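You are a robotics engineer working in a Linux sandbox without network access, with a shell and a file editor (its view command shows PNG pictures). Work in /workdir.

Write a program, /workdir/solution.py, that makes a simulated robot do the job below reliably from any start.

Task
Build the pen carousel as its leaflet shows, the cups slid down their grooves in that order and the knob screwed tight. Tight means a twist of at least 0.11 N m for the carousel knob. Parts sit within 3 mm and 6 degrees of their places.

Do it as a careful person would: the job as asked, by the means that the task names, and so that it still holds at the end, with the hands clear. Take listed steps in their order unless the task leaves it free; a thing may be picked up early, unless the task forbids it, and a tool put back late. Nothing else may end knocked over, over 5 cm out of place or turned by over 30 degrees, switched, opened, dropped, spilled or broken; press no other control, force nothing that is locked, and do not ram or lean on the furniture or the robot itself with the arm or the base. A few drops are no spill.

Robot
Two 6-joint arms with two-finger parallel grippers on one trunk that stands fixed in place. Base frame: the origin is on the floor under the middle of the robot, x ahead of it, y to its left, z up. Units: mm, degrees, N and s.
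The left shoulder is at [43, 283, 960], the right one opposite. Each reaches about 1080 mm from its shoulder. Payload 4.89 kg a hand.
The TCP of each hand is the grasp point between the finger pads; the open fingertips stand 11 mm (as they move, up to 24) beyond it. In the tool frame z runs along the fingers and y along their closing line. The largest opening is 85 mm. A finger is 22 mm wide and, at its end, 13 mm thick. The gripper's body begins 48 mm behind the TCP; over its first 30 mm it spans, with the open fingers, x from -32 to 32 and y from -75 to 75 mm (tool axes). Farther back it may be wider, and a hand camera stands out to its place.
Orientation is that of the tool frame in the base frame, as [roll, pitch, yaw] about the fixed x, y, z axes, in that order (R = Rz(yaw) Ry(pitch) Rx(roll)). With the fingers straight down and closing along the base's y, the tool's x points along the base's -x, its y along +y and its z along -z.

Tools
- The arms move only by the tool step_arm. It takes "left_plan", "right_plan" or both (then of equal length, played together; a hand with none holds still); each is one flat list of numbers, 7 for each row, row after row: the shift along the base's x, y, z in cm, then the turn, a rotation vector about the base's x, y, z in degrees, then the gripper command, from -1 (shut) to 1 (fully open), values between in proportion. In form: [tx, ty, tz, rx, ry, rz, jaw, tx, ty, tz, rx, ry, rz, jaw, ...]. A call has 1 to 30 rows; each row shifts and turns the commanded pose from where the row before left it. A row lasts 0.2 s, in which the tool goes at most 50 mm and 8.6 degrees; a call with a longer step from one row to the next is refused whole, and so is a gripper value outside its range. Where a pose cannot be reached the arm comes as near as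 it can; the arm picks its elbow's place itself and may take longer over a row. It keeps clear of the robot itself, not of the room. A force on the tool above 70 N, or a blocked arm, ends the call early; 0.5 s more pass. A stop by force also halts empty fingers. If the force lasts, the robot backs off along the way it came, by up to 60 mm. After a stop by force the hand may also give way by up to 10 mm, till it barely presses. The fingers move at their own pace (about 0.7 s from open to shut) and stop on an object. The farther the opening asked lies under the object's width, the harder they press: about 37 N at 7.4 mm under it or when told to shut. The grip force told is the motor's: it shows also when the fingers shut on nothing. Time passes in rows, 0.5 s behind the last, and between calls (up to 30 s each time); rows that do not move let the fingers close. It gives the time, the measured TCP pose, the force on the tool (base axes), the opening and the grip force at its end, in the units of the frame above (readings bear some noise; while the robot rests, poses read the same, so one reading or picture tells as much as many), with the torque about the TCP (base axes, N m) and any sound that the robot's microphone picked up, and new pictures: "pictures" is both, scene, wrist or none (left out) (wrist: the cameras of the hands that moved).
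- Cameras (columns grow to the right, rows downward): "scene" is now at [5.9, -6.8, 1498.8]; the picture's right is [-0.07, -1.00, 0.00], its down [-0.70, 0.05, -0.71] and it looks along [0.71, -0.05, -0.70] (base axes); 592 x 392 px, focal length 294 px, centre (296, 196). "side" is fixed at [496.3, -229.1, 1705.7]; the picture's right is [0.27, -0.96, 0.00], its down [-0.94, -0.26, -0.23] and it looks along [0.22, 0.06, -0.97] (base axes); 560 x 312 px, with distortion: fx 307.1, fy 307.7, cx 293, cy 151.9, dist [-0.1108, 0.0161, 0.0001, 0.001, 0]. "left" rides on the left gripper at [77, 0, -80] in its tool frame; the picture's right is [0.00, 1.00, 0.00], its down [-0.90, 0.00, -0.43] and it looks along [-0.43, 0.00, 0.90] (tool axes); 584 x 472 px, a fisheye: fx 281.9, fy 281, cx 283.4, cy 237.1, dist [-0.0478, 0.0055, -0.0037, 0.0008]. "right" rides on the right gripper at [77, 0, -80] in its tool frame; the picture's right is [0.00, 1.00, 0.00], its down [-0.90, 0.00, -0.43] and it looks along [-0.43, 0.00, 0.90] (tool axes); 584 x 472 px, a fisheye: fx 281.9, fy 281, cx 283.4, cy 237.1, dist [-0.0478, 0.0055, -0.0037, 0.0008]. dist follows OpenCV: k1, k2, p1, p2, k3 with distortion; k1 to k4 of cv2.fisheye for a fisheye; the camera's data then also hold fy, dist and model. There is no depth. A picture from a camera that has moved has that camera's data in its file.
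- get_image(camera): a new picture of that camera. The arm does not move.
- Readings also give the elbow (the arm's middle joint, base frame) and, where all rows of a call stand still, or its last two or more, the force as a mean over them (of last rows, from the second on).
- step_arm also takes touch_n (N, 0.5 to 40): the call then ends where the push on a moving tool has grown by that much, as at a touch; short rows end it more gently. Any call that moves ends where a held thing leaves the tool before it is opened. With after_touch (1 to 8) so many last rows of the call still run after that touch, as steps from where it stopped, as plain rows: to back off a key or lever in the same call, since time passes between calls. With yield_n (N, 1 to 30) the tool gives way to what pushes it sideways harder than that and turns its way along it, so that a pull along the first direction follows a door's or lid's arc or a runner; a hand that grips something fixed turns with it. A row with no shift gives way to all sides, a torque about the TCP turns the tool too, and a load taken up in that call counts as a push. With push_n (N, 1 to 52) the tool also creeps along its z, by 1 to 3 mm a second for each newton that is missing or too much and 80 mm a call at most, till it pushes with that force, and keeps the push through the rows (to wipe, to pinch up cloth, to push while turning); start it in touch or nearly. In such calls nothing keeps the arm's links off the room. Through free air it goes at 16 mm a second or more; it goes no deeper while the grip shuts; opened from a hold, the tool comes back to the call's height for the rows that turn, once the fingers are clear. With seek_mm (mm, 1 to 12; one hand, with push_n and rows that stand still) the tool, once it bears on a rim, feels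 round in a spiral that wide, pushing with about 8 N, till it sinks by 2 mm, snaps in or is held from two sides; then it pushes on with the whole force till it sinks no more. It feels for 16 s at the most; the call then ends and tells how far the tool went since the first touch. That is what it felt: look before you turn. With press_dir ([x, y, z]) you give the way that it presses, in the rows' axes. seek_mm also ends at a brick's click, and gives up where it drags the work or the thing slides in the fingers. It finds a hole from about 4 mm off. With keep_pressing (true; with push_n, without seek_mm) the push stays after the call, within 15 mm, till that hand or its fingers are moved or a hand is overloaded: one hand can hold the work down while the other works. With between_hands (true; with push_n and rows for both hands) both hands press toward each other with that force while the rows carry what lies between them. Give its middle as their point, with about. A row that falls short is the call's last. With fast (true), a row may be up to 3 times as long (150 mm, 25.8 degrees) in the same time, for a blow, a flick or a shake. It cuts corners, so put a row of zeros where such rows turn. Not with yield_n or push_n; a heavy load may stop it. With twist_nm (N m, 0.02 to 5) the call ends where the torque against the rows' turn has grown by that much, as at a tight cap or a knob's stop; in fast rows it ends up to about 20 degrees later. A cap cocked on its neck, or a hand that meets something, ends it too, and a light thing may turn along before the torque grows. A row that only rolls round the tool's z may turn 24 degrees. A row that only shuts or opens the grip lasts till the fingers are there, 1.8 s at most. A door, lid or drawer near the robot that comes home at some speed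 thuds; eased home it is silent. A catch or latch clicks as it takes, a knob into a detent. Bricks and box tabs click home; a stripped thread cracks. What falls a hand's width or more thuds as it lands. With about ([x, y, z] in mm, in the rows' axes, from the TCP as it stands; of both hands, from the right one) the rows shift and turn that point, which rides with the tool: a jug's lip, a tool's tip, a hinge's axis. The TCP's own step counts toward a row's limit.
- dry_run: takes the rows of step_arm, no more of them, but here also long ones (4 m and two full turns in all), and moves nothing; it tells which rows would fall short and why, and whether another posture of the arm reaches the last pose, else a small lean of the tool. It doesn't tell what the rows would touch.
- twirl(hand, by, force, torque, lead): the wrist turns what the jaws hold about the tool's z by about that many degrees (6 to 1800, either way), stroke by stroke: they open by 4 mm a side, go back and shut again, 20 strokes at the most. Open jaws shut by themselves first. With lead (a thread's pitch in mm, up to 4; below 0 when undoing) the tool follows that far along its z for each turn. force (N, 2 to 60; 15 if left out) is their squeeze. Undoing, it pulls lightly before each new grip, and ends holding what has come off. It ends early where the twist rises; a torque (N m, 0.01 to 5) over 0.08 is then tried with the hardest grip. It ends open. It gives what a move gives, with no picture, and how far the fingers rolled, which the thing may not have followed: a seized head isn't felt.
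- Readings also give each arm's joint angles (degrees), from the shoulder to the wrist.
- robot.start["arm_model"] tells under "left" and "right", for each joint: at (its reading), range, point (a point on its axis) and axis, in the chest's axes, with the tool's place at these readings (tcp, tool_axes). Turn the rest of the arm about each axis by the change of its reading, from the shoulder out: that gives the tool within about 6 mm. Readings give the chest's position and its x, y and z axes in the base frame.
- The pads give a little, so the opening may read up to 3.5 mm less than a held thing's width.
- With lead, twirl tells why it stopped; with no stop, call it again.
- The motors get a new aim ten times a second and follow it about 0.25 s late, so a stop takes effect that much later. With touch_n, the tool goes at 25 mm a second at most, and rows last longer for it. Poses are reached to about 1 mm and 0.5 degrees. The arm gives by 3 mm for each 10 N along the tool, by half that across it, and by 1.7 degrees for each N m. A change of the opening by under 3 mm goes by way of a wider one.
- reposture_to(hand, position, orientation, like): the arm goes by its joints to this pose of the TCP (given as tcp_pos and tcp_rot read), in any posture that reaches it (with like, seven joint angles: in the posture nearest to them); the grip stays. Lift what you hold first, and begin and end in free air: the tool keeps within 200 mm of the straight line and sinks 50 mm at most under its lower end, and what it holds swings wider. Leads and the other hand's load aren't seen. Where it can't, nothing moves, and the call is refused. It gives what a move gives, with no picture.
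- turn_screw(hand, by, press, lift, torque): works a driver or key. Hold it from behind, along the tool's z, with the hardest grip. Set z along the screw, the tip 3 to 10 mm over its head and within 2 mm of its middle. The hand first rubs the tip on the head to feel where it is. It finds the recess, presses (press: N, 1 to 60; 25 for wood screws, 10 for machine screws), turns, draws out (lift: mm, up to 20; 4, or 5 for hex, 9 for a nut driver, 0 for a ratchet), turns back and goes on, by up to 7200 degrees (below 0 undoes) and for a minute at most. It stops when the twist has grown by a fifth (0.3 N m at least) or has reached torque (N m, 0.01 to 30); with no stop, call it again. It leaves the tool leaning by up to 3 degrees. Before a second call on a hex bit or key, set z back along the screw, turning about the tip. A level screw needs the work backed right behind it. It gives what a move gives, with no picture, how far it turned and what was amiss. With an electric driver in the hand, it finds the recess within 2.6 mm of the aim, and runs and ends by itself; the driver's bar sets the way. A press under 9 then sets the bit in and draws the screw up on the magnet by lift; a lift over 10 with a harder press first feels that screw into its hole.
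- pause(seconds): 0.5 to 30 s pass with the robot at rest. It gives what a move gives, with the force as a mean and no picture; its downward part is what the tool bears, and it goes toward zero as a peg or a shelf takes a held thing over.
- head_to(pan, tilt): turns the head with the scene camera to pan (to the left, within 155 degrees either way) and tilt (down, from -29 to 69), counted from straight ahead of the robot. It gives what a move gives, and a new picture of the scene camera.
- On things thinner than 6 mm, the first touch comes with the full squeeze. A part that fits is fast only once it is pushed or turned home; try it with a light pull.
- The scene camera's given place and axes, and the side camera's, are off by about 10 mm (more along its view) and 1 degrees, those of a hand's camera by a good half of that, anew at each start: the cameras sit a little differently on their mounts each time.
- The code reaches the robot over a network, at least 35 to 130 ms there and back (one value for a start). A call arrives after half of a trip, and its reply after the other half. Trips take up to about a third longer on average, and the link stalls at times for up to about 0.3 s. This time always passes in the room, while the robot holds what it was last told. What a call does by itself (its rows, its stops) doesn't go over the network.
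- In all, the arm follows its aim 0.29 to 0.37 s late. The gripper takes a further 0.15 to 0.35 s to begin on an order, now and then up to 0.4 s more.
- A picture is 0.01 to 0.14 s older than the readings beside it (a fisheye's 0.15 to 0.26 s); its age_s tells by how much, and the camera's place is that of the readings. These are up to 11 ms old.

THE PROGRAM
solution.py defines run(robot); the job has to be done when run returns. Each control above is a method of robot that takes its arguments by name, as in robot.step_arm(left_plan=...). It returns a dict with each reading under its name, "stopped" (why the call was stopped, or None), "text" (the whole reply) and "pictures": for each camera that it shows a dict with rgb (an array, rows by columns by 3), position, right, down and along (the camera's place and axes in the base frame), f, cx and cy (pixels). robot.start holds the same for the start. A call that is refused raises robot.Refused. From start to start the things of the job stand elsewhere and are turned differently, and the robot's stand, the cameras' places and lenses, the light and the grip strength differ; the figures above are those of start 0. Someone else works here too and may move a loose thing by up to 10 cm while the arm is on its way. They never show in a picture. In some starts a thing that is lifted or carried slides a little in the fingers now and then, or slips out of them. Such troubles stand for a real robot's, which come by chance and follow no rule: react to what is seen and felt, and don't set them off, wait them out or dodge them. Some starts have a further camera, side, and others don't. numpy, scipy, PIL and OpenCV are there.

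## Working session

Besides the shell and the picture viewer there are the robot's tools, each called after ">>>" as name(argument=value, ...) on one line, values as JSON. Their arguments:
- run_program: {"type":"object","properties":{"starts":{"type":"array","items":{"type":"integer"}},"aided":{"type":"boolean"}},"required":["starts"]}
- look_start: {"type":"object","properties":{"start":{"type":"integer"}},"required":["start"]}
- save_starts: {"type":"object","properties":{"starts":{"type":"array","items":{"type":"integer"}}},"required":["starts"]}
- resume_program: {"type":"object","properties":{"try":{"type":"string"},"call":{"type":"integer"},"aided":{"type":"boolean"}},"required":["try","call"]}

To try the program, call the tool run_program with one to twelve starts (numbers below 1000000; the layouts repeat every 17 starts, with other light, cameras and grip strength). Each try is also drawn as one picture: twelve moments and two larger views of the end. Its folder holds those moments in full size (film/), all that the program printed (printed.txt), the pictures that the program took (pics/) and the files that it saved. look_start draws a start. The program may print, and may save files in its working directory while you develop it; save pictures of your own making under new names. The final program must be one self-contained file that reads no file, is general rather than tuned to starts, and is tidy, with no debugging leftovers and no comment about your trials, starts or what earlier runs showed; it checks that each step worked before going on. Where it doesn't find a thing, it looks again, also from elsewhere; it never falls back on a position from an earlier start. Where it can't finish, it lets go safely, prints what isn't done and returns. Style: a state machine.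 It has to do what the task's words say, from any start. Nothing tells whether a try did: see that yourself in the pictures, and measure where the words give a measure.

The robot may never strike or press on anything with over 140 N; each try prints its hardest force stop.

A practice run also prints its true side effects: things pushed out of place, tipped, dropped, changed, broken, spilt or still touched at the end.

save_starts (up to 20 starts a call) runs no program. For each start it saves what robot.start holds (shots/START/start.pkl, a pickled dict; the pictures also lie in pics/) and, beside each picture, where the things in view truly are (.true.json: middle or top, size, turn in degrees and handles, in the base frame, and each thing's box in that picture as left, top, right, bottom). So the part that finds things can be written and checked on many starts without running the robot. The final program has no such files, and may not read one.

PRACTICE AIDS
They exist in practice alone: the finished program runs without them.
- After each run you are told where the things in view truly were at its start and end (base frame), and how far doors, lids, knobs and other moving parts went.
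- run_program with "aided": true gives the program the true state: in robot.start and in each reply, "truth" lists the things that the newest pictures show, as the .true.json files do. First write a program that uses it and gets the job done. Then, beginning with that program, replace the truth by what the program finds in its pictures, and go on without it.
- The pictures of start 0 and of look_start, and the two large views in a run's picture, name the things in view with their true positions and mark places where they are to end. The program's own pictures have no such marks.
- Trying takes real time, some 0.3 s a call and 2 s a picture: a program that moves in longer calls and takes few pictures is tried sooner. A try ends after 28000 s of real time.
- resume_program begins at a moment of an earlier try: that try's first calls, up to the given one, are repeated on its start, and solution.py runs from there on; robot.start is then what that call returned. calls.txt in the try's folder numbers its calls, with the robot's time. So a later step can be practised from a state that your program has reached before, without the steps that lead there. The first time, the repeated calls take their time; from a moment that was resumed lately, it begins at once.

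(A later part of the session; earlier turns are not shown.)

View /workdir/dev/a.png

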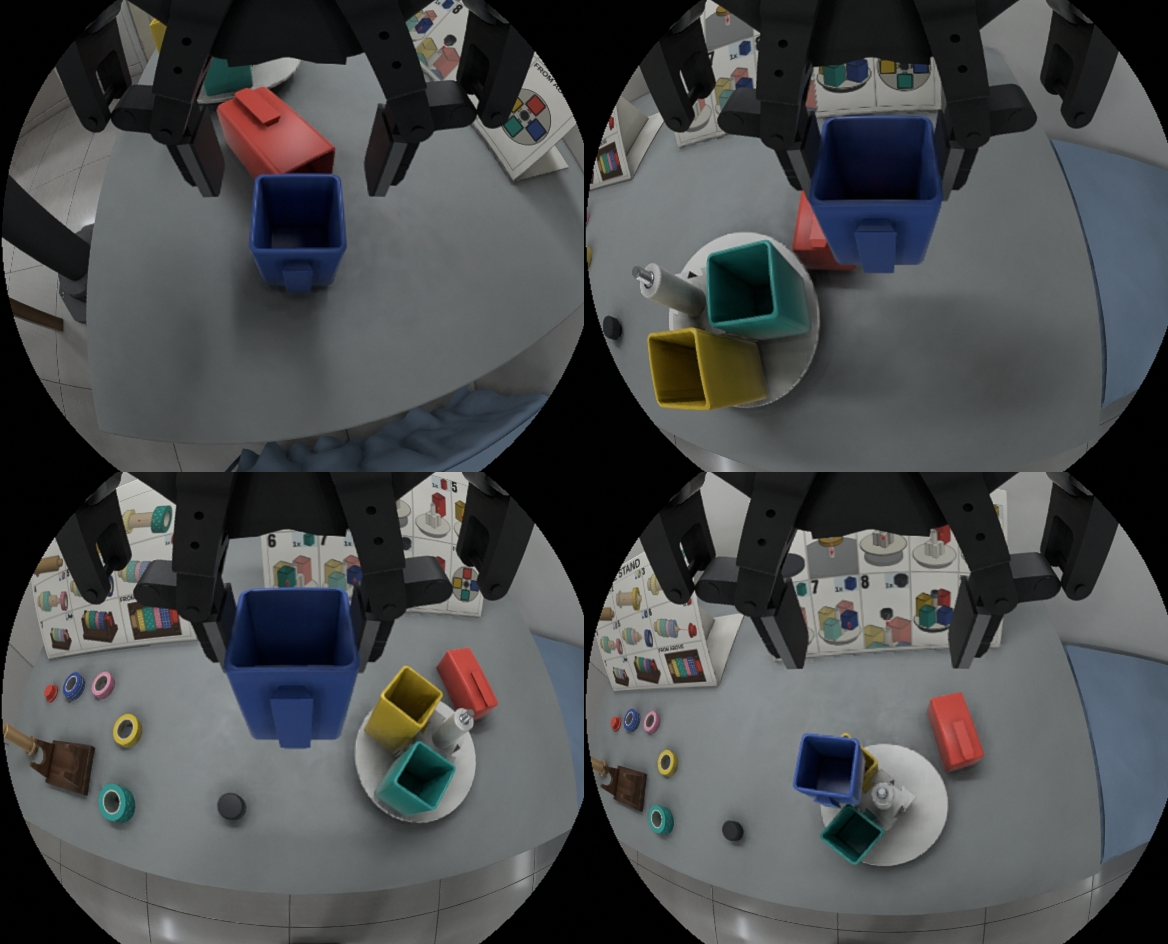

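```bash
cd /workdir && ls && wc -l src/*.py && cat build.sh
```

```text
__pycache__
build.sh
dev
pics
runs
shots
solution.py
src
start0
  248 src/a_geometry.py
  148 src/b_shapes.py
  269 src/c_vision.py
  170 src/d_arm.py
  241 src/e_table.py
  253 src/f_plan.py
  371 src/g_job.py
 1700 total
#!/bin/bash
# build.sh [final]: joins src/*.py (and the dev harness) into solution.py
cd /workdir
if [ "$1" = final ]; then cat src/*.py > solution.py; else cat src/*.py dev/harness.py dev/extra.py > solution.py 2>/dev/null; fi
python3 -m pyflakes solution.py 2>/dev/null | grep -v "imported but unused\|redefinition"
python3 -m py_compile solution.py && wc -l solution.py
```

```bash
cd /workdir && cat src/a_geometry.py src/b_shapes.py
```

```text
"""Builds the pen carousel: ring, turntable, the four cups in the leaflet's order, then the knob.

The parts are found and measured by fitting their outlines to the pictures of the hand cameras,
whose mounts are calibrated on the way. A state machine looks, picks the next step from what it
sees, does it with guarded moves and looks again. Units: mm, degrees, N; base frame.
"""
import itertools
from collections import Counter
from dataclasses import dataclass, field, replace
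from functools import cached_property, lru_cache

import cv2
import numpy as np
from scipy import ndimage
from scipy.spatial import ConvexHull
from scipy.spatial.transform import Rotation

# ------------------------------------------------------------------ geometry

UP = np.array([0.0, 0.0, 1.0])


def unit(vectors):
    vectors = np.asarray(vectors, float)
    return vectors / np.maximum(np.linalg.norm(vectors, axis=-1, keepdims=True), 1e-9)


def turn(vector):
    return Rotation.from_rotvec(vector, degrees=True).as_matrix()


def spin(angle):
    return turn([0, 0, angle])


def turn_vector(matrix):
    return Rotation.from_matrix(matrix).as_rotvec(degrees=True)


def wrap(angle):
    return (angle + 180) % 360 - 180


def direction(vector):
    return np.degrees(np.arctan2(vector[1], vector[0]))


def circle_points(count):
    angles = np.arange(count) * 2 * np.pi / count
    return np.stack([np.cos(angles), np.sin(angles), np.zeros(count)], 1)


def grid(*axes):
    return np.stack(np.meshgrid(*axes, indexing="ij"), -1).reshape(-1, len(axes))


class Pose:
    def __init__(self, p=(0, 0, 0), R=np.eye(3)):
        self.p, self.R = np.array(p, float), np.array(R, float)

    def __matmul__(self, other):
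        return Pose(self.world(other.p), self.R @ other.R)

    def inverse(self):
        return Pose(-self.p @ self.R, self.R.T)

    def world(self, points):
        return np.asarray(points) @ self.R.T + self.p

    def local(self, points):
        return (np.asarray(points) - self.p) @ self.R

    def shifted(self, shift):
        return Pose(self.p + shift, self.R)

    def nudged(self, step):
        """Shifted by step[:3] and turned about its own origin by step[3:]."""
        return Pose(self.p + step[:3], turn(step[3:]) @ self.R)

    def step_from(self, other):
        return np.r_[self.p - other.p, turn_vector(self.R @ other.R.T)]

    @property
    def tilt(self):
        return np.degrees(np.arccos(np.clip(self.R[2, 2], -1, 1)))

    @property
    def upright(self):
        """The orientation without its tilt."""
        return spin(direction(self.R[:, 0]))


class Solid:
    """The convex hull of some corners, with points along its edges."""

    def __init__(self, corners, colour=None):
        self.corners, self.colour = np.asarray(corners, float), colour
        hull = ConvexHull(self.corners)
        self.planes = np.unique(hull.equations.round(4), axis=0)
        self.triangles = self.corners[hull.simplices]
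        points = [self.corners]
        for face, others in enumerate(hull.neighbors):
            for k, other in enumerate(others):
                if other > face and hull.equations[face, :3] @ hull.equations[other, :3] < 0.999:
                    a, b = np.delete(self.triangles[face], k, 0)
                    points.append(np.linspace(a, b, int(np.linalg.norm(b - a) / 10) + 2)[1:-1])
        self.skin = np.vstack(points)


def box(xs, ys, zs, colour=None):
    return Solid(grid(xs, ys, zs), colour)


def drum(radius, bottom, top, colour=None):
    rim = radius * circle_points(16 if radius > 25 else 8)
    return Solid(np.vstack([rim + bottom * UP, rim + top * UP]), colour)


def edge_rows(centres, tangents, radius, facing, spread):
    """Samples of a rounded edge. It shows where a line of sight grazes it within spread of
    the way it is facing; with no spread it is a crease, which shows from all sides."""
    def column(value, width):
        return np.broadcast_to(value, (len(centres), width))
    limit = -2 if spread is None else np.cos(np.radians(spread))
    return np.vstack([
        np.hstack([centres, column(side * tangents, 3), column(radius, 1), column(facing, 3), column(limit, 1)])
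        for side in ((1,) if spread is None else (1, -1))])


def straight_edge(a, b, radius=0.0, facing=UP, spread=None):
    a, b = np.array(a, float), np.array(b, float)
    centres = np.linspace(a, b, int(np.linalg.norm(b - a) / 3) + 2)
    return edge_rows(centres, unit(b - a), radius, unit(facing), spread)


def rod_edge(radius, bottom, top):
    return straight_edge(bottom * UP, top * UP, radius, spread=180)


def rim_edge(radius, height, fillet, outward=1, upward=1, spread=45):
    radial = circle_points(int(16 + radius))
    centres = radial * (radius - outward * fillet) + UP * (height - upward * fillet)
    return edge_rows(centres, np.cross(UP, radial), fillet, unit(outward * radial + upward * UP), spread)


class Shape:
    """Solids, which hide things and must be kept clear of, and the edges that show in pictures."""

    def __init__(self, solids, edges=()):
        self.solids = list(solids)
        self.edges = np.vstack([np.zeros((0, 11)), *edges])

    def __add__(self, other):
        return Shape(self.solids + other.solids, [self.edges, other.edges])

    def placed(self, pose):
        edges = self.edges.copy()
        edges[:, :3] = pose.world(edges[:, :3])
        edges[:, 3:6] = edges[:, 3:6] @ pose.R.T
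        edges[:, 7:10] = edges[:, 7:10] @ pose.R.T
        return Shape([Solid(pose.world(s.corners), s.colour) for s in self.solids], [edges])

    @cached_property
    def planes(self):
        most = max(len(s.planes) for s in self.solids)
        return np.array([s.planes[np.arange(most) % len(s.planes)] for s in self.solids], np.float32)

    @cached_property
    def skin(self):
        return np.vstack([s.skin for s in self.solids])

    @cached_property
    def middle(self):
        return (self.skin.min(0) + self.skin.max(0)) / 2

    @cached_property
    def radius(self):
        return np.linalg.norm(self.skin - self.middle, axis=1).max()

    @cached_property
    def faces(self):
        """Points spread evenly over the surface, and the colour of each."""
        triangles = np.vstack([s.triangles for s in self.solids])
        colours = np.array([s.colour for s in self.solids for _ in s.triangles])
        sides = triangles[:, 1:] - triangles[:, :1]
        areas = np.linalg.norm(np.cross(sides[:, 0], sides[:, 1]), axis=1)
        chance = np.random.default_rng(0)
        chosen = chance.choice(len(areas), 150, p=areas / areas.sum())
        points = np.einsum("nk,nkd->nd", chance.dirichlet([1, 1, 1], len(chosen)), triangles[chosen])
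        return points, colours[chosen]

    def heights(self, points):
        return (self.planes[..., :3] @ np.asarray(points, np.float32).T) + self.planes[..., 3:]

    def distance(self, points):
        return self.heights(points).max(1).min(0)

    def hides(self, points, eye, skin=0.9):
        """Which points a solid hides from the eye; its outer skin counts as clear."""
        near, far = self.heights(points) + skin, self.heights([eye]) + skin
        crossing = near / np.where(np.abs(near - far) < 1e-6, -1e-6, near - far)
        enter = np.where(near > far + 1e-6, crossing, 0).max(1)
        leave = np.where(near > far + 1e-6, 1, crossing).min(1)
        return (np.maximum(enter, 0) < np.minimum(leave, 1)).any(0)

    def outline(self, eye):
        """The points of the edges that show from the eye, and their tangents."""
        centres, tangents, radii, facing, limits = np.split(self.edges, [3, 6, 7, 10], 1)
        rays = centres - eye
        rays -= (rays * tangents).sum(1, keepdims=True) * tangents
        lean = np.minimum(radii / np.maximum(np.linalg.norm(rays, axis=1, keepdims=True), 1e-6), 0.9)
        normals = np.cross(tangents, unit(rays)) * np.sqrt(1 - lean ** 2) - unit(rays) * lean
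        shown = (normals * facing).sum(1) >= limits[:, 0]
        points, tangents = (centres + radii * normals)[shown], tangents[shown]
        free = ~self.hides(points, eye)
        return points[free], tangents[free]


@dataclass(eq=False)
class Body:
    shape: Shape
    pose: Pose

    @property
    def middle(self):
        return self.pose.world(self.shape.middle)

    @property
    def skin(self):
        return self.pose.world(self.shape.skin)

    def at(self, pose):
        return Body(self.shape, pose)

    def distance(self, points):
        """The least distance to any of the points; distances over 40 count as 40."""
        points = points[np.linalg.norm(points - self.middle, axis=1) < self.shape.radius + 40]
        return min(40, self.shape.distance(self.pose.local(points)).min()) if len(points) else 40

    def gap(self, other):
        if np.linalg.norm(self.middle - other.middle) > self.shape.radius + other.shape.radius + 40:
            return 40
        return min(self.distance(other.skin), other.distance(self.skin))

    def hides(self, points, eye, skin=0.9):
        return self.shape.hides(self.pose.local(points), self.pose.local(eye), skin)


# ------------------------------------------------------------------ the kit and the gripper
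# Each part's origin lies in the middle of its underside.

FOOT_RADIUS, FOOT_TOP, POST_TOP = 70.0, 16.0, 151.0
RING_RADIUS, RING_HEIGHT = 20.9, 8.7
PLATE_RADIUS, PLATE_TOP, HUB_HALF, HUB_TOP, SLEEVE_RADIUS, SLEEVE_TOP = 83.6, 4.5, 25.8, 59.6, 10.7, 112.0
CUP_HALF, TONGUE_OUT, TONGUE_HALF, TONGUE_TOP, CUP_ORBIT = 24.8, 30.9, 7.85, 55.0, 51.0
KNOB_RADIUS, KNOB_HEIGHT, KNOB_SEAT, THREAD_LENGTH, THREAD_PITCH = 15.9, 25.2, 138.0, 9.0, 1.25
CUP_HEIGHTS = {"red": 100.0, "yellow": 88.0, "teal": 76.0, "blue": 64.0}   # counter-clockwise from above
QUARTERS = [spin(90 * k) for k in range(4)]
SPREAD = 17    # how much wider than a part the fingers open


def foot_shape():
    return Shape(
        [drum(FOOT_RADIUS, 0, FOOT_TOP, "grey"), drum(5, FOOT_TOP, POST_TOP, "grey")],
        [rim_edge(FOOT_RADIUS, 13.2, 0), rim_edge(FOOT_RADIUS, 3, 0, upward=-1),
         rod_edge(4.85, FOOT_TOP + 10, 137), rod_edge(4, 141, POST_TOP - 2), rim_edge(4, POST_TOP, 0.8)])


def ring_shape():
    return Shape(
        [drum(RING_RADIUS, 0, RING_HEIGHT, "brass")],
        [rim_edge(20.75, RING_HEIGHT, 0, spread=None), rim_edge(RING_RADIUS, 0, 0.5, upward=-1),
         rim_edge(5.7, RING_HEIGHT, 0, spread=None)])


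def turntable_shape():
    a = HUB_HALF
    edges = [rim_edge(PLATE_RADIUS, PLATE_TOP, 0, spread=None),
             rod_edge(SLEEVE_RADIUS, HUB_TOP + 3, SLEEVE_TOP - 3), rim_edge(SLEEVE_RADIUS, SLEEVE_TOP, 1),
             rim_edge(5.2, SLEEVE_TOP, 0, spread=None)]
    for Q in QUARTERS:
        edges += [straight_edge(Q @ [a, a, 7], Q @ [a, a, HUB_TOP - 2], 0, Q @ [1, 1, 0], 45),
                  straight_edge(Q @ [a - 6, -5, HUB_TOP], Q @ [a - 6, 5, HUB_TOP])]
        for side in (1, -1):
            edges += [straight_edge(Q @ [a, side * 9, HUB_TOP], Q @ [a, side * (a - 2), HUB_TOP]),
                      straight_edge(Q @ [a, side * 5.6, 8], Q @ [a, side * 5.6, HUB_TOP - 3])]
    return Shape([drum(PLATE_RADIUS, 0, PLATE_TOP, "white"), box([-a, a], [-a, a], [0, HUB_TOP], "white"),
                  drum(SLEEVE_RADIUS, HUB_TOP, SLEEVE_TOP, "white")], edges)


def cup_shape(colour):
    """A cup without its tongue: it looks the same from its four sides."""
    top, a, corner, fillet, wall = CUP_HEIGHTS[colour], CUP_HALF, 5.0, 0.8, 2.9
    b, outer, inner = a - corner, a - fillet, a - wall + fillet
    edges = []
    for Q in QUARTERS:
        edges.append(straight_edge(Q @ [b, b, 4], Q @ [b, b, top - 4], corner, Q @ [1, 1, 0], 45))
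        for x, z, facing in ((outer, top - fillet, [1, 0, 1]), (inner, top - fillet, [-1, 0, 1]),
                             (outer, 2.2, [1, 0, -1])):
            edges.append(straight_edge(Q @ [x, 1 - b, z], Q @ [x, b - 1, z], fillet, Q @ facing, 45))
    corners = [Q @ [a, side * (a - 3), z] for Q in QUARTERS for side in (1, -1) for z in (0, top)]
    return Shape([Solid(corners, colour)], edges)


@lru_cache(maxsize=None)
def tongue_shape(colour):
    """The dovetail on a cup's -x side."""
    x, y = -TONGUE_OUT, TONGUE_HALF
    return Shape([box([x, -CUP_HALF], [-y, y], [0, TONGUE_TOP], colour)],
                 [straight_edge([x, side * y, 8], [x, side * y, TONGUE_TOP - 2]) for side in (1, -1)]
                 + [straight_edge([x, 2 - y, TONGUE_TOP], [x, y - 2, TONGUE_TOP])])


@lru_cache(maxsize=None)
def facings(colour):
    """The eight poses in which a cup without its tongue fills the same space; four are upside down."""
    return [end @ Pose(R=Q) for end in (Pose(), Pose(CUP_HEIGHTS[colour] * UP, turn([180, 0, 0]))) for Q in QUARTERS]


def knob_shape():
    return Shape(
        [drum(KNOB_RADIUS, 7, KNOB_HEIGHT, "black"), drum(10, 0, 7, "black")],
        [rod_edge(KNOB_RADIUS, 9, KNOB_HEIGHT - 3), rod_edge(10, 1, 6), rim_edge(14.2, KNOB_HEIGHT, 0, spread=None),
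         rim_edge(KNOB_RADIUS, 6.4, 2, upward=-1), rim_edge(10, 0, 0.3, upward=-1)])


@dataclass(eq=False)
class Part:
    name: str
    plain: Shape          # its shape while it is not known which way it faces
    period: int           # the turn after which that shape looks the same again; 0 if it is round
    width: float          # between the pads
    grip: float           # the height of the point that the pads hold
    depth: float          # how far the fingertips go past that point
    entry: float = 0.0    # its height over the table where it meets its mate
    seat: Pose = None     # its place in the foot's frame
    body: Body = None     # where it was seen last
    lost: bool = True
    votes: np.ndarray = None    # for a cup: the evidence for each of its facings, the likeliest first
    close_views: list = field(default_factory=list)    # taken to settle its facing

    @property
    def is_cup(self):
        return self.name.endswith("cup")

    @property
    def colour(self):
        return self.plain.solids[0].colour

    @property
    def opening(self):
        """A cup that has tumbled may have to be taken across its tongue."""
        return self.width + SPREAD + 6 * (self.is_cup and self.body.pose.tilt > 30)

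    def distance(self, place):
        """How near it comes to a place, seen from above."""
        return np.hypot(*(self.body.skin - place)[:, :2].T).min()

    @property
    def facing_is_known(self):
        if not self.is_cup or len(self.close_views) > 4:
            return True
        return self.votes[0] - self.votes[1:].max() > (0.9 if self.votes[0] > 0.5 else 1.5)


def kit():
    """The parts in the leaflet's order."""
    plate = FOOT_TOP + RING_HEIGHT
    cups = [Part(colour + " cup", cup_shape(colour), 90, 2 * CUP_HALF, height - 11, 11, plate + HUB_TOP,
                 Pose(R=Q) @ Pose([CUP_ORBIT, 0, plate + PLATE_TOP]))
            for Q, (colour, height) in zip(QUARTERS, CUP_HEIGHTS.items())]
    return [Part("foot", foot_shape(), 0, 10, POST_TOP - 18, 20),
            Part("ring", ring_shape(), 0, 2 * RING_RADIUS, RING_HEIGHT / 2, 10, POST_TOP, Pose(FOOT_TOP * UP)),
            Part("turntable", turntable_shape(), 90, 2 * SLEEVE_RADIUS, SLEEVE_TOP - 18, 20, POST_TOP, Pose(plate * UP)),
            *cups,
            Part("knob", knob_shape(), 0, 2 * KNOB_RADIUS, 16, 12, POST_TOP, Pose(KNOB_SEAT * UP))]


def fingertip(opening):
    """How far the fingertips stand beyond the TCP; they swing out as the gripper shuts."""
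    return np.sqrt(57.15 ** 2 - (opening / 2 - 5.1) ** 2) - 32.2


@lru_cache(maxsize=None)
def gripper_shape(opening, trim=0):
    """Camera, plug, body, palm and fingers in the tool frame; trim shortens the fingertips."""
    tip, inner = fingertip(opening), opening / 2
    solids = [box([30, 92], [-16, 16], [-105, -66]), box([-62, -30], [-25, 25], [-105, -68]),
              drum(40, -190, -80), box([-32, 32], [-42, 42], [-80, -48])]
    for side in (1, -1):
        solids.append(box([-11, 11], [side * inner, side * (inner + 13)], [tip - 38, tip - trim]))
        profile = [(inner, tip - 38), (inner + 14, tip - 32), (inner + 34, tip - 44), (72, -62), (72, -95), (10, -62)]
        solids.append(Solid([(x, side * y, z) for x in (-18, 18) for y, z in profile]))
    return Shape(solids)
```

```bash
cd /workdir && cat src/c_vision.py
```

```text
# ------------------------------------------------------------------ pictures

WORK_AREA = ((540, 1080), (-560, 380))    # x and y of the table that the hands can serve
MIDDLE_OF_TABLE = grid(np.arange(680, 900, 12), np.arange(-330, 200, 12), [0])
HUES = {"red": 4, "brass": 41, "yellow": 45, "teal": 175, "blue": 225}
SHADES = {"black": (0.85, 0.5), "grey": (1.05, 0.65), "white": (0.95, 1.4)}    # brightness: not yet, fully
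FINE = (3, 3, 2, 2, 1.5, 1.5)    # how many pixels away edges are sought in the rounds of a fit
COARSE = (9, 4, *FINE)


def ramp(values, low, high):
    return np.clip((values - low) / (high - low), 0, 1)


def sample(image, pixels):
    """The image at the pixels, of any leading shape; zero outside it."""
    shape = (*pixels.shape[:-1], *image.shape[2:])
    if not pixels.size:
        return np.zeros(shape, np.float32)
    rows = pixels.reshape(len(pixels), -1, 2).astype(np.float32)
    return cv2.remap(image, rows, None, cv2.INTER_LINEAR).reshape(shape)


@dataclass(eq=False)
class Mount:
    """A hand camera's pose in the tool frame."""
    pose: Pose


class View:
    """A hand camera's picture, with the pose of the tool that took it."""

    def __init__(self, picture, pose, mount, opening, table):
        self.picture, self.pose, self.mount, self.table = picture, pose, mount, table
        self.hiding = [Body(Shape(gripper_shape(round(opening)).solids[3:]), pose)]
        self.colour_maps = {}

    @property
    def camera(self):
        return self.pose @ self.mount.pose

    @cached_property
    def image(self):
        return cv2.GaussianBlur(self.picture["rgb"].astype(np.float32), (0, 0), 0.6)

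    @cached_property
    def grain(self):
        """The edges' directions as doubled angles: length 1 at a clear edge, 0 on a plain face."""
        levels = cv2.GaussianBlur(np.sqrt(self.image + 8), (0, 0), 0.6)
        gx, gy = cv2.Sobel(levels, -1, 1, 0), cv2.Sobel(levels, -1, 0, 1)
        xx, yy, xy = (gx * gx).sum(2), (gy * gy).sum(2), (gx * gy).sum(2)
        return np.dstack([xx - yy, 2 * xy]) / (xx + yy + 1.5)[..., None]

    @cached_property
    def hsv(self):
        """The picture's colours, balanced so that the table is grey and has brightness 1."""
        points = MIDDLE_OF_TABLE + self.table * UP
        colours = sample(self.image, self.pixels(points[self.shows(points)]))
        colours = colours[np.ptp(colours, axis=1) < 0.25 * colours.max(1, initial=1)]
        grey = np.median(colours, 0) if len(colours) > 20 else np.full(3, 120)
        return cv2.cvtColor((self.image / grey).astype(np.float32), cv2.COLOR_RGB2HSV)

    def colour_map(self, colour):
        """How well each pixel has the colour, from 0 to 1."""
        if colour not in self.colour_maps:
            hue, saturation, value = cv2.split(self.hsv)
            if colour in HUES:
                match = ramp(np.abs(wrap(hue - HUES[colour])), 22, 12) * ramp(saturation, 0.28, 0.45)
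            else:
                match = ramp(value, *SHADES[colour]) * ramp(saturation, 0.3, 0.18)
            self.colour_maps[colour] = match
        return self.colour_maps[colour]

    def pixels(self, points):
        x, y, z = np.moveaxis(self.camera.local(points), -1, 0)
        lens, off_axis = self.picture, np.sqrt(x * x + y * y) + 1e-9
        angle = np.arctan2(off_axis, z)
        scale = angle * np.polyval([*lens["dist"][::-1], 1], angle ** 2) / off_axis
        return np.stack([lens["cx"] + lens["f"] * x * scale, lens["cy"] + lens["fy"] * y * scale], -1)

    def pixel_slopes(self, points):
        """How the points' pixels change per millimetre along x, y and z."""
        return (self.pixels(points + 0.1 * np.eye(3)[:, None]) - self.pixels(points)) / 0.1

    def shows(self, points, others=()):
        """Which points lie in the picture, hidden neither by the fingers nor by the other bodies."""
        eye, pixels = self.camera.p, self.pixels(points)
        size = np.array(self.picture["rgb"].shape[1::-1])
        shown = (np.abs(pixels - size / 2) < size / 2 - 6).all(1)
        shown &= np.linalg.norm(pixels - size / 2, axis=1) < 0.47 * size[0]
        shown &= self.camera.local(points)[:, 2] > 20
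        for body in (*self.hiding, *others):
            shown[shown] = ~body.hides(points[shown], eye, skin=0.2)
        return shown

    def outline(self, body, others=()):
        """The points of the body's edges that should show, their pixels and the normals there."""
        points, tangents = body.shape.outline(body.pose.local(self.camera.p))
        points, tangents = body.pose.world(points), tangents @ body.pose.R.T
        shown = self.shows(points, others)
        points, tangents = points[shown], tangents[shown]
        pixels = self.pixels(points)
        along = unit(self.pixels(points + 0.1 * tangents) - pixels)
        return points, pixels, along[:, ::-1] * [1, -1]

    def agreement(self, pixels, normals):
        """How well the picture has edges with these normals at the pixels, from -1 to 1."""
        doubled = np.stack([normals[:, 0] ** 2 - normals[:, 1] ** 2, 2 * normals[:, 0] * normals[:, 1]], 1)
        grain = sample(self.grain, pixels)
        return grain[..., 0] * doubled[:, 0] + grain[..., 1] * doubled[:, 1]

    def nearest_edges(self, pixels, normals, reach):
        """How far along each normal the likeliest edge lies, and how strong it is."""
        offsets = np.arange(-reach - 1, reach + 1.01, 0.5)
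        line = pixels[:, None] + offsets[:, None] * normals[:, None]
        beside = (normals[:, ::-1] * [1, -1])[:, None]
        profile = sum(sample(self.image, line + k * beside) for k in (-1, 0, 1)) / 3
        slope, offsets = np.linalg.norm(profile[:, 2:] - profile[:, :-2], axis=-1), offsets[2:-2]
        left, centre, right = slope[:, :-2], slope[:, 1:-1], slope[:, 2:]
        merit = (centre > left) * (centre >= right) * np.sqrt(centre) * np.exp(-(offsets / reach) ** 2)
        best = np.arange(len(pixels)), merit.argmax(1)
        bend = np.minimum(left[best] - 2 * centre[best] + right[best], -1e-6)
        between = np.clip(0.25 * (left[best] - right[best]) / bend, -0.25, 0.25)
        return offsets[best[1]] + between, centre[best] * (merit[best] > 0)


class Prior:
    """Where a pose is expected, with the spread of its three shifts and three turns about the axes."""

    def __init__(self, pose, spread, axes=np.eye(3)):
        scale = np.kron(np.eye(2), axes.T) / np.array(spread, float)[:, None]
        self.pose, self.weight = pose, scale.T @ scale


def edge_equations(view, body, reach, others):
    """The pixel distances from a body's outline to the picture's edges, their weights, and how
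    they change with the poses of the body, the tool and the camera's mount. With a long reach,
    the outline first slides as a whole to where it suits the picture best."""
    points, pixels, normals = view.outline(body, others)
    slide, trust = np.zeros(2), 1.0
    if reach > 3 and len(points):
        slides = grid(*[np.arange(-reach, reach + 1)] * 2)
        scores = view.agreement(pixels[::3] + slides[:, None], normals[::3]).mean(1)
        slide, trust, reach = slides[scores.argmax()], ramp(scores.max(), 0.2, 0.5), 3
    misses, strength = view.nearest_edges(pixels + slide, normals, reach)
    weights = trust * ramp(strength, 2, 15) / (1 + (misses / (0.4 * reach)) ** 2) / (0.45 * reach) ** 2
    misses += normals @ slide
    slopes = (view.pixel_slopes(points) * normals).sum(-1).T

    def change(origin, axes=np.eye(3)):
        return np.hstack([slopes @ axes, np.radians(np.cross(points - origin, slopes)) @ axes])
    return misses, weights, {body: change(body.pose.p), view: -change(view.pose.p),
                             view.mount: -change(view.camera.p, view.pose.R)}


def fit(bodies, views, priors, reaches, others=()):
    """Moves all that has a prior (bodies, views, mounts) until the outlines lie on the edges."""
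    slots = {thing: slice(6 * k, 6 * k + 6) for k, thing in enumerate(priors)}
    for reach in reaches:
        normal, pull = np.zeros((6 * len(slots),) * 2), np.zeros(6 * len(slots))
        for thing, prior in priors.items():
            normal[slots[thing], slots[thing]] += prior.weight
            pull[slots[thing]] += prior.weight @ prior.pose.step_from(thing.pose)
        for view, body in itertools.product(views, bodies):
            rest = [other for other in (*bodies, *others) if other is not body]
            misses, weights, changes = edge_equations(view, body, reach, rest)
            free = [(slots[thing], change) for thing, change in changes.items() if thing in slots]
            for rows, change in free:
                pull[rows] += change.T @ (weights * misses)
                for columns, other in free:
                    normal[rows, columns] += change.T @ (weights[:, None] * other)
        step = np.linalg.solve(normal, pull)
        for thing, slot in slots.items():
            thing.pose = thing.pose.nudged(step[slot])


def search(shape, poses, shifts, views, others=(), each_alone=False):
    """For each pose, its best shift by the agreement of the outline: (agreement, pose), best first.
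    Views that are not calibrated yet each choose a shift alone."""
    found = []
    for pose in poses:
        sums, count = [], 10
        for view in views:
            points, pixels, normals = view.outline(Body(shape, pose), others)
            some = slice(0, None, len(points) // 70 + 1)
            moved = pixels[some] + np.tensordot(shifts, view.pixel_slopes(points[some]), 1)
            sums.append(view.agreement(moved, normals[some]).sum(1))
            count += len(points[some])
        if each_alone:
            score, shift = np.max(sums, 1).sum(), np.median(shifts[np.argmax(sums, 1)], 0)
        else:
            score, shift = np.sum(sums, 0).max(), shifts[np.sum(sums, 0).argmax()]
        found.append((score / count, pose.shifted(shift)))
    return sorted(found, key=lambda entry: -entry[0])


def support(body, views, others=()):
    """How well the pictures show the body's outline and its colours, each about 0 to 1."""
    edges, colours = [np.zeros(10)], [np.zeros(3)]
    points, names = body.pose.world(body.shape.faces[0]), body.shape.faces[1]
    for view in views:
        _, pixels, normals = view.outline(body, others)
        edges.append(view.agreement(pixels, normals))
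        shown = view.shows(points, (body, *others))
        for colour in set(names):
            colours.append(sample(view.colour_map(colour), view.pixels(points[shown & (names == colour)])))
    return np.concatenate(edges).mean(), np.concatenate(colours).mean()


def blobs(shape, views, table, count):
    """The places on the table where the shape's colours stand out most from their surroundings."""
    xs, ys = (np.arange(*span, 9.0) for span in WORK_AREA)
    places = grid(xs, ys, [table]).astype(np.float32)
    outermost = np.argsort(-np.linalg.norm(shape.faces[0][:, :2], axis=1))[:60:2]
    points, names = shape.faces[0][outermost] * [0.85, 0.85, 1], shape.faces[1][outermost]
    around = (np.linalg.norm(shape.skin[:, :2], axis=1).max() + 12) * circle_points(12)
    total, seen = np.zeros(len(places)), np.full(len(places), 0.7)
    for view in views:
        shown = view.shows(places + shape.middle)
        seen += shown
        for colour in set(names):
            inside, outside = (sample(view.colour_map(colour), view.pixels(places[shown, None] + offsets)).mean(1)
                               for offsets in (points[names == colour], around))
            total[shown] += (inside - outside) * np.mean(names == colour)
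    contrast = (total / seen).reshape(len(xs), len(ys))
    peaks = np.flatnonzero((contrast == ndimage.maximum_filter(contrast, 7)) & (contrast > 0.08))
    return places[peaks[np.argsort(-contrast.flat[peaks])[:count]]].astype(float)


def tongue_evidence(view, cup, colour, others):
    """Above 0 if the view shows a tongue on the cup's -x side, by its creases or its bulge; below 0 if none."""
    tongue, own = Body(tongue_shape(colour), cup.pose), view.outline(cup)[1]
    if len(own) < 20:
        return 0
    _, pixels, normals = view.outline(tongue, (cup, *others))
    apart = np.linalg.norm(pixels[:, None] - own, axis=2).min(1) > 3.5
    creases = view.agreement(pixels[apart], normals[apart]) - 0.33
    ridge = cup.pose.world(grid([1.5 - TONGUE_OUT], np.linspace(-6, 6, 4), np.linspace(8, TONGUE_TOP - 3, 12)))
    pixels = view.pixels(ridge[view.shows(ridge, (cup, *others))])
    hull = cv2.convexHull(view.pixels(cup.skin).astype(np.float32))
    beside = np.array([cv2.pointPolygonTest(hull, tuple(pixel), True) < -1.2 for pixel in pixels], bool)
    bulge = sample(view.colour_map(colour), pixels[beside]) - 0.5
    slant = np.linalg.norm(np.cross(unit(cup.middle - view.camera.p), cup.pose.R[:, 2]))
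    return ramp(slant, 0.25, 0.45) * (creases.sum() / max(len(creases), 25) + bulge.sum() / max(len(bulge), 20))


def mouth_evidence(view, cup, colour, others):
    """Above 0 if the cup's top shows the edges and shades of an opening; below 0 if it is a plain face."""
    span = np.linspace(-19, 19, 12)
    points = cup.pose.world(grid(span, span, [CUP_HEIGHTS[colour]]))
    shown = view.shows(points, others)
    if shown.mean() < 0.8 or unit(view.camera.p - points.mean(0)) @ cup.pose.R[:, 2] < 0.3:
        return 0
    pixels = view.pixels(points[shown])
    dark, bright = np.percentile(sample(view.image, pixels).max(1), [5, 95])
    return 2 * (np.linalg.norm(sample(view.grain, pixels), axis=1).mean() - dark / max(bright, 1))


def facing_votes(cup, colour, views, others):
    """The evidence in the views for each of a cup's facings."""
    turned, votes = [cup.at(cup.pose @ facing) for facing in facings(colour)], np.zeros(8)
    for view in views:
        upright = mouth_evidence(view, turned[0], colour, others) - mouth_evidence(view, turned[4], colour, others)
        evidence = np.repeat([min(upright, 0), min(-upright, 0)], 4)
        evidence = evidence + [tongue_evidence(view, body, colour, others) for body in turned]
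        votes += ramp(np.linalg.norm(cup.middle - view.camera.p), 600, 300) * evidence
    return votes
```

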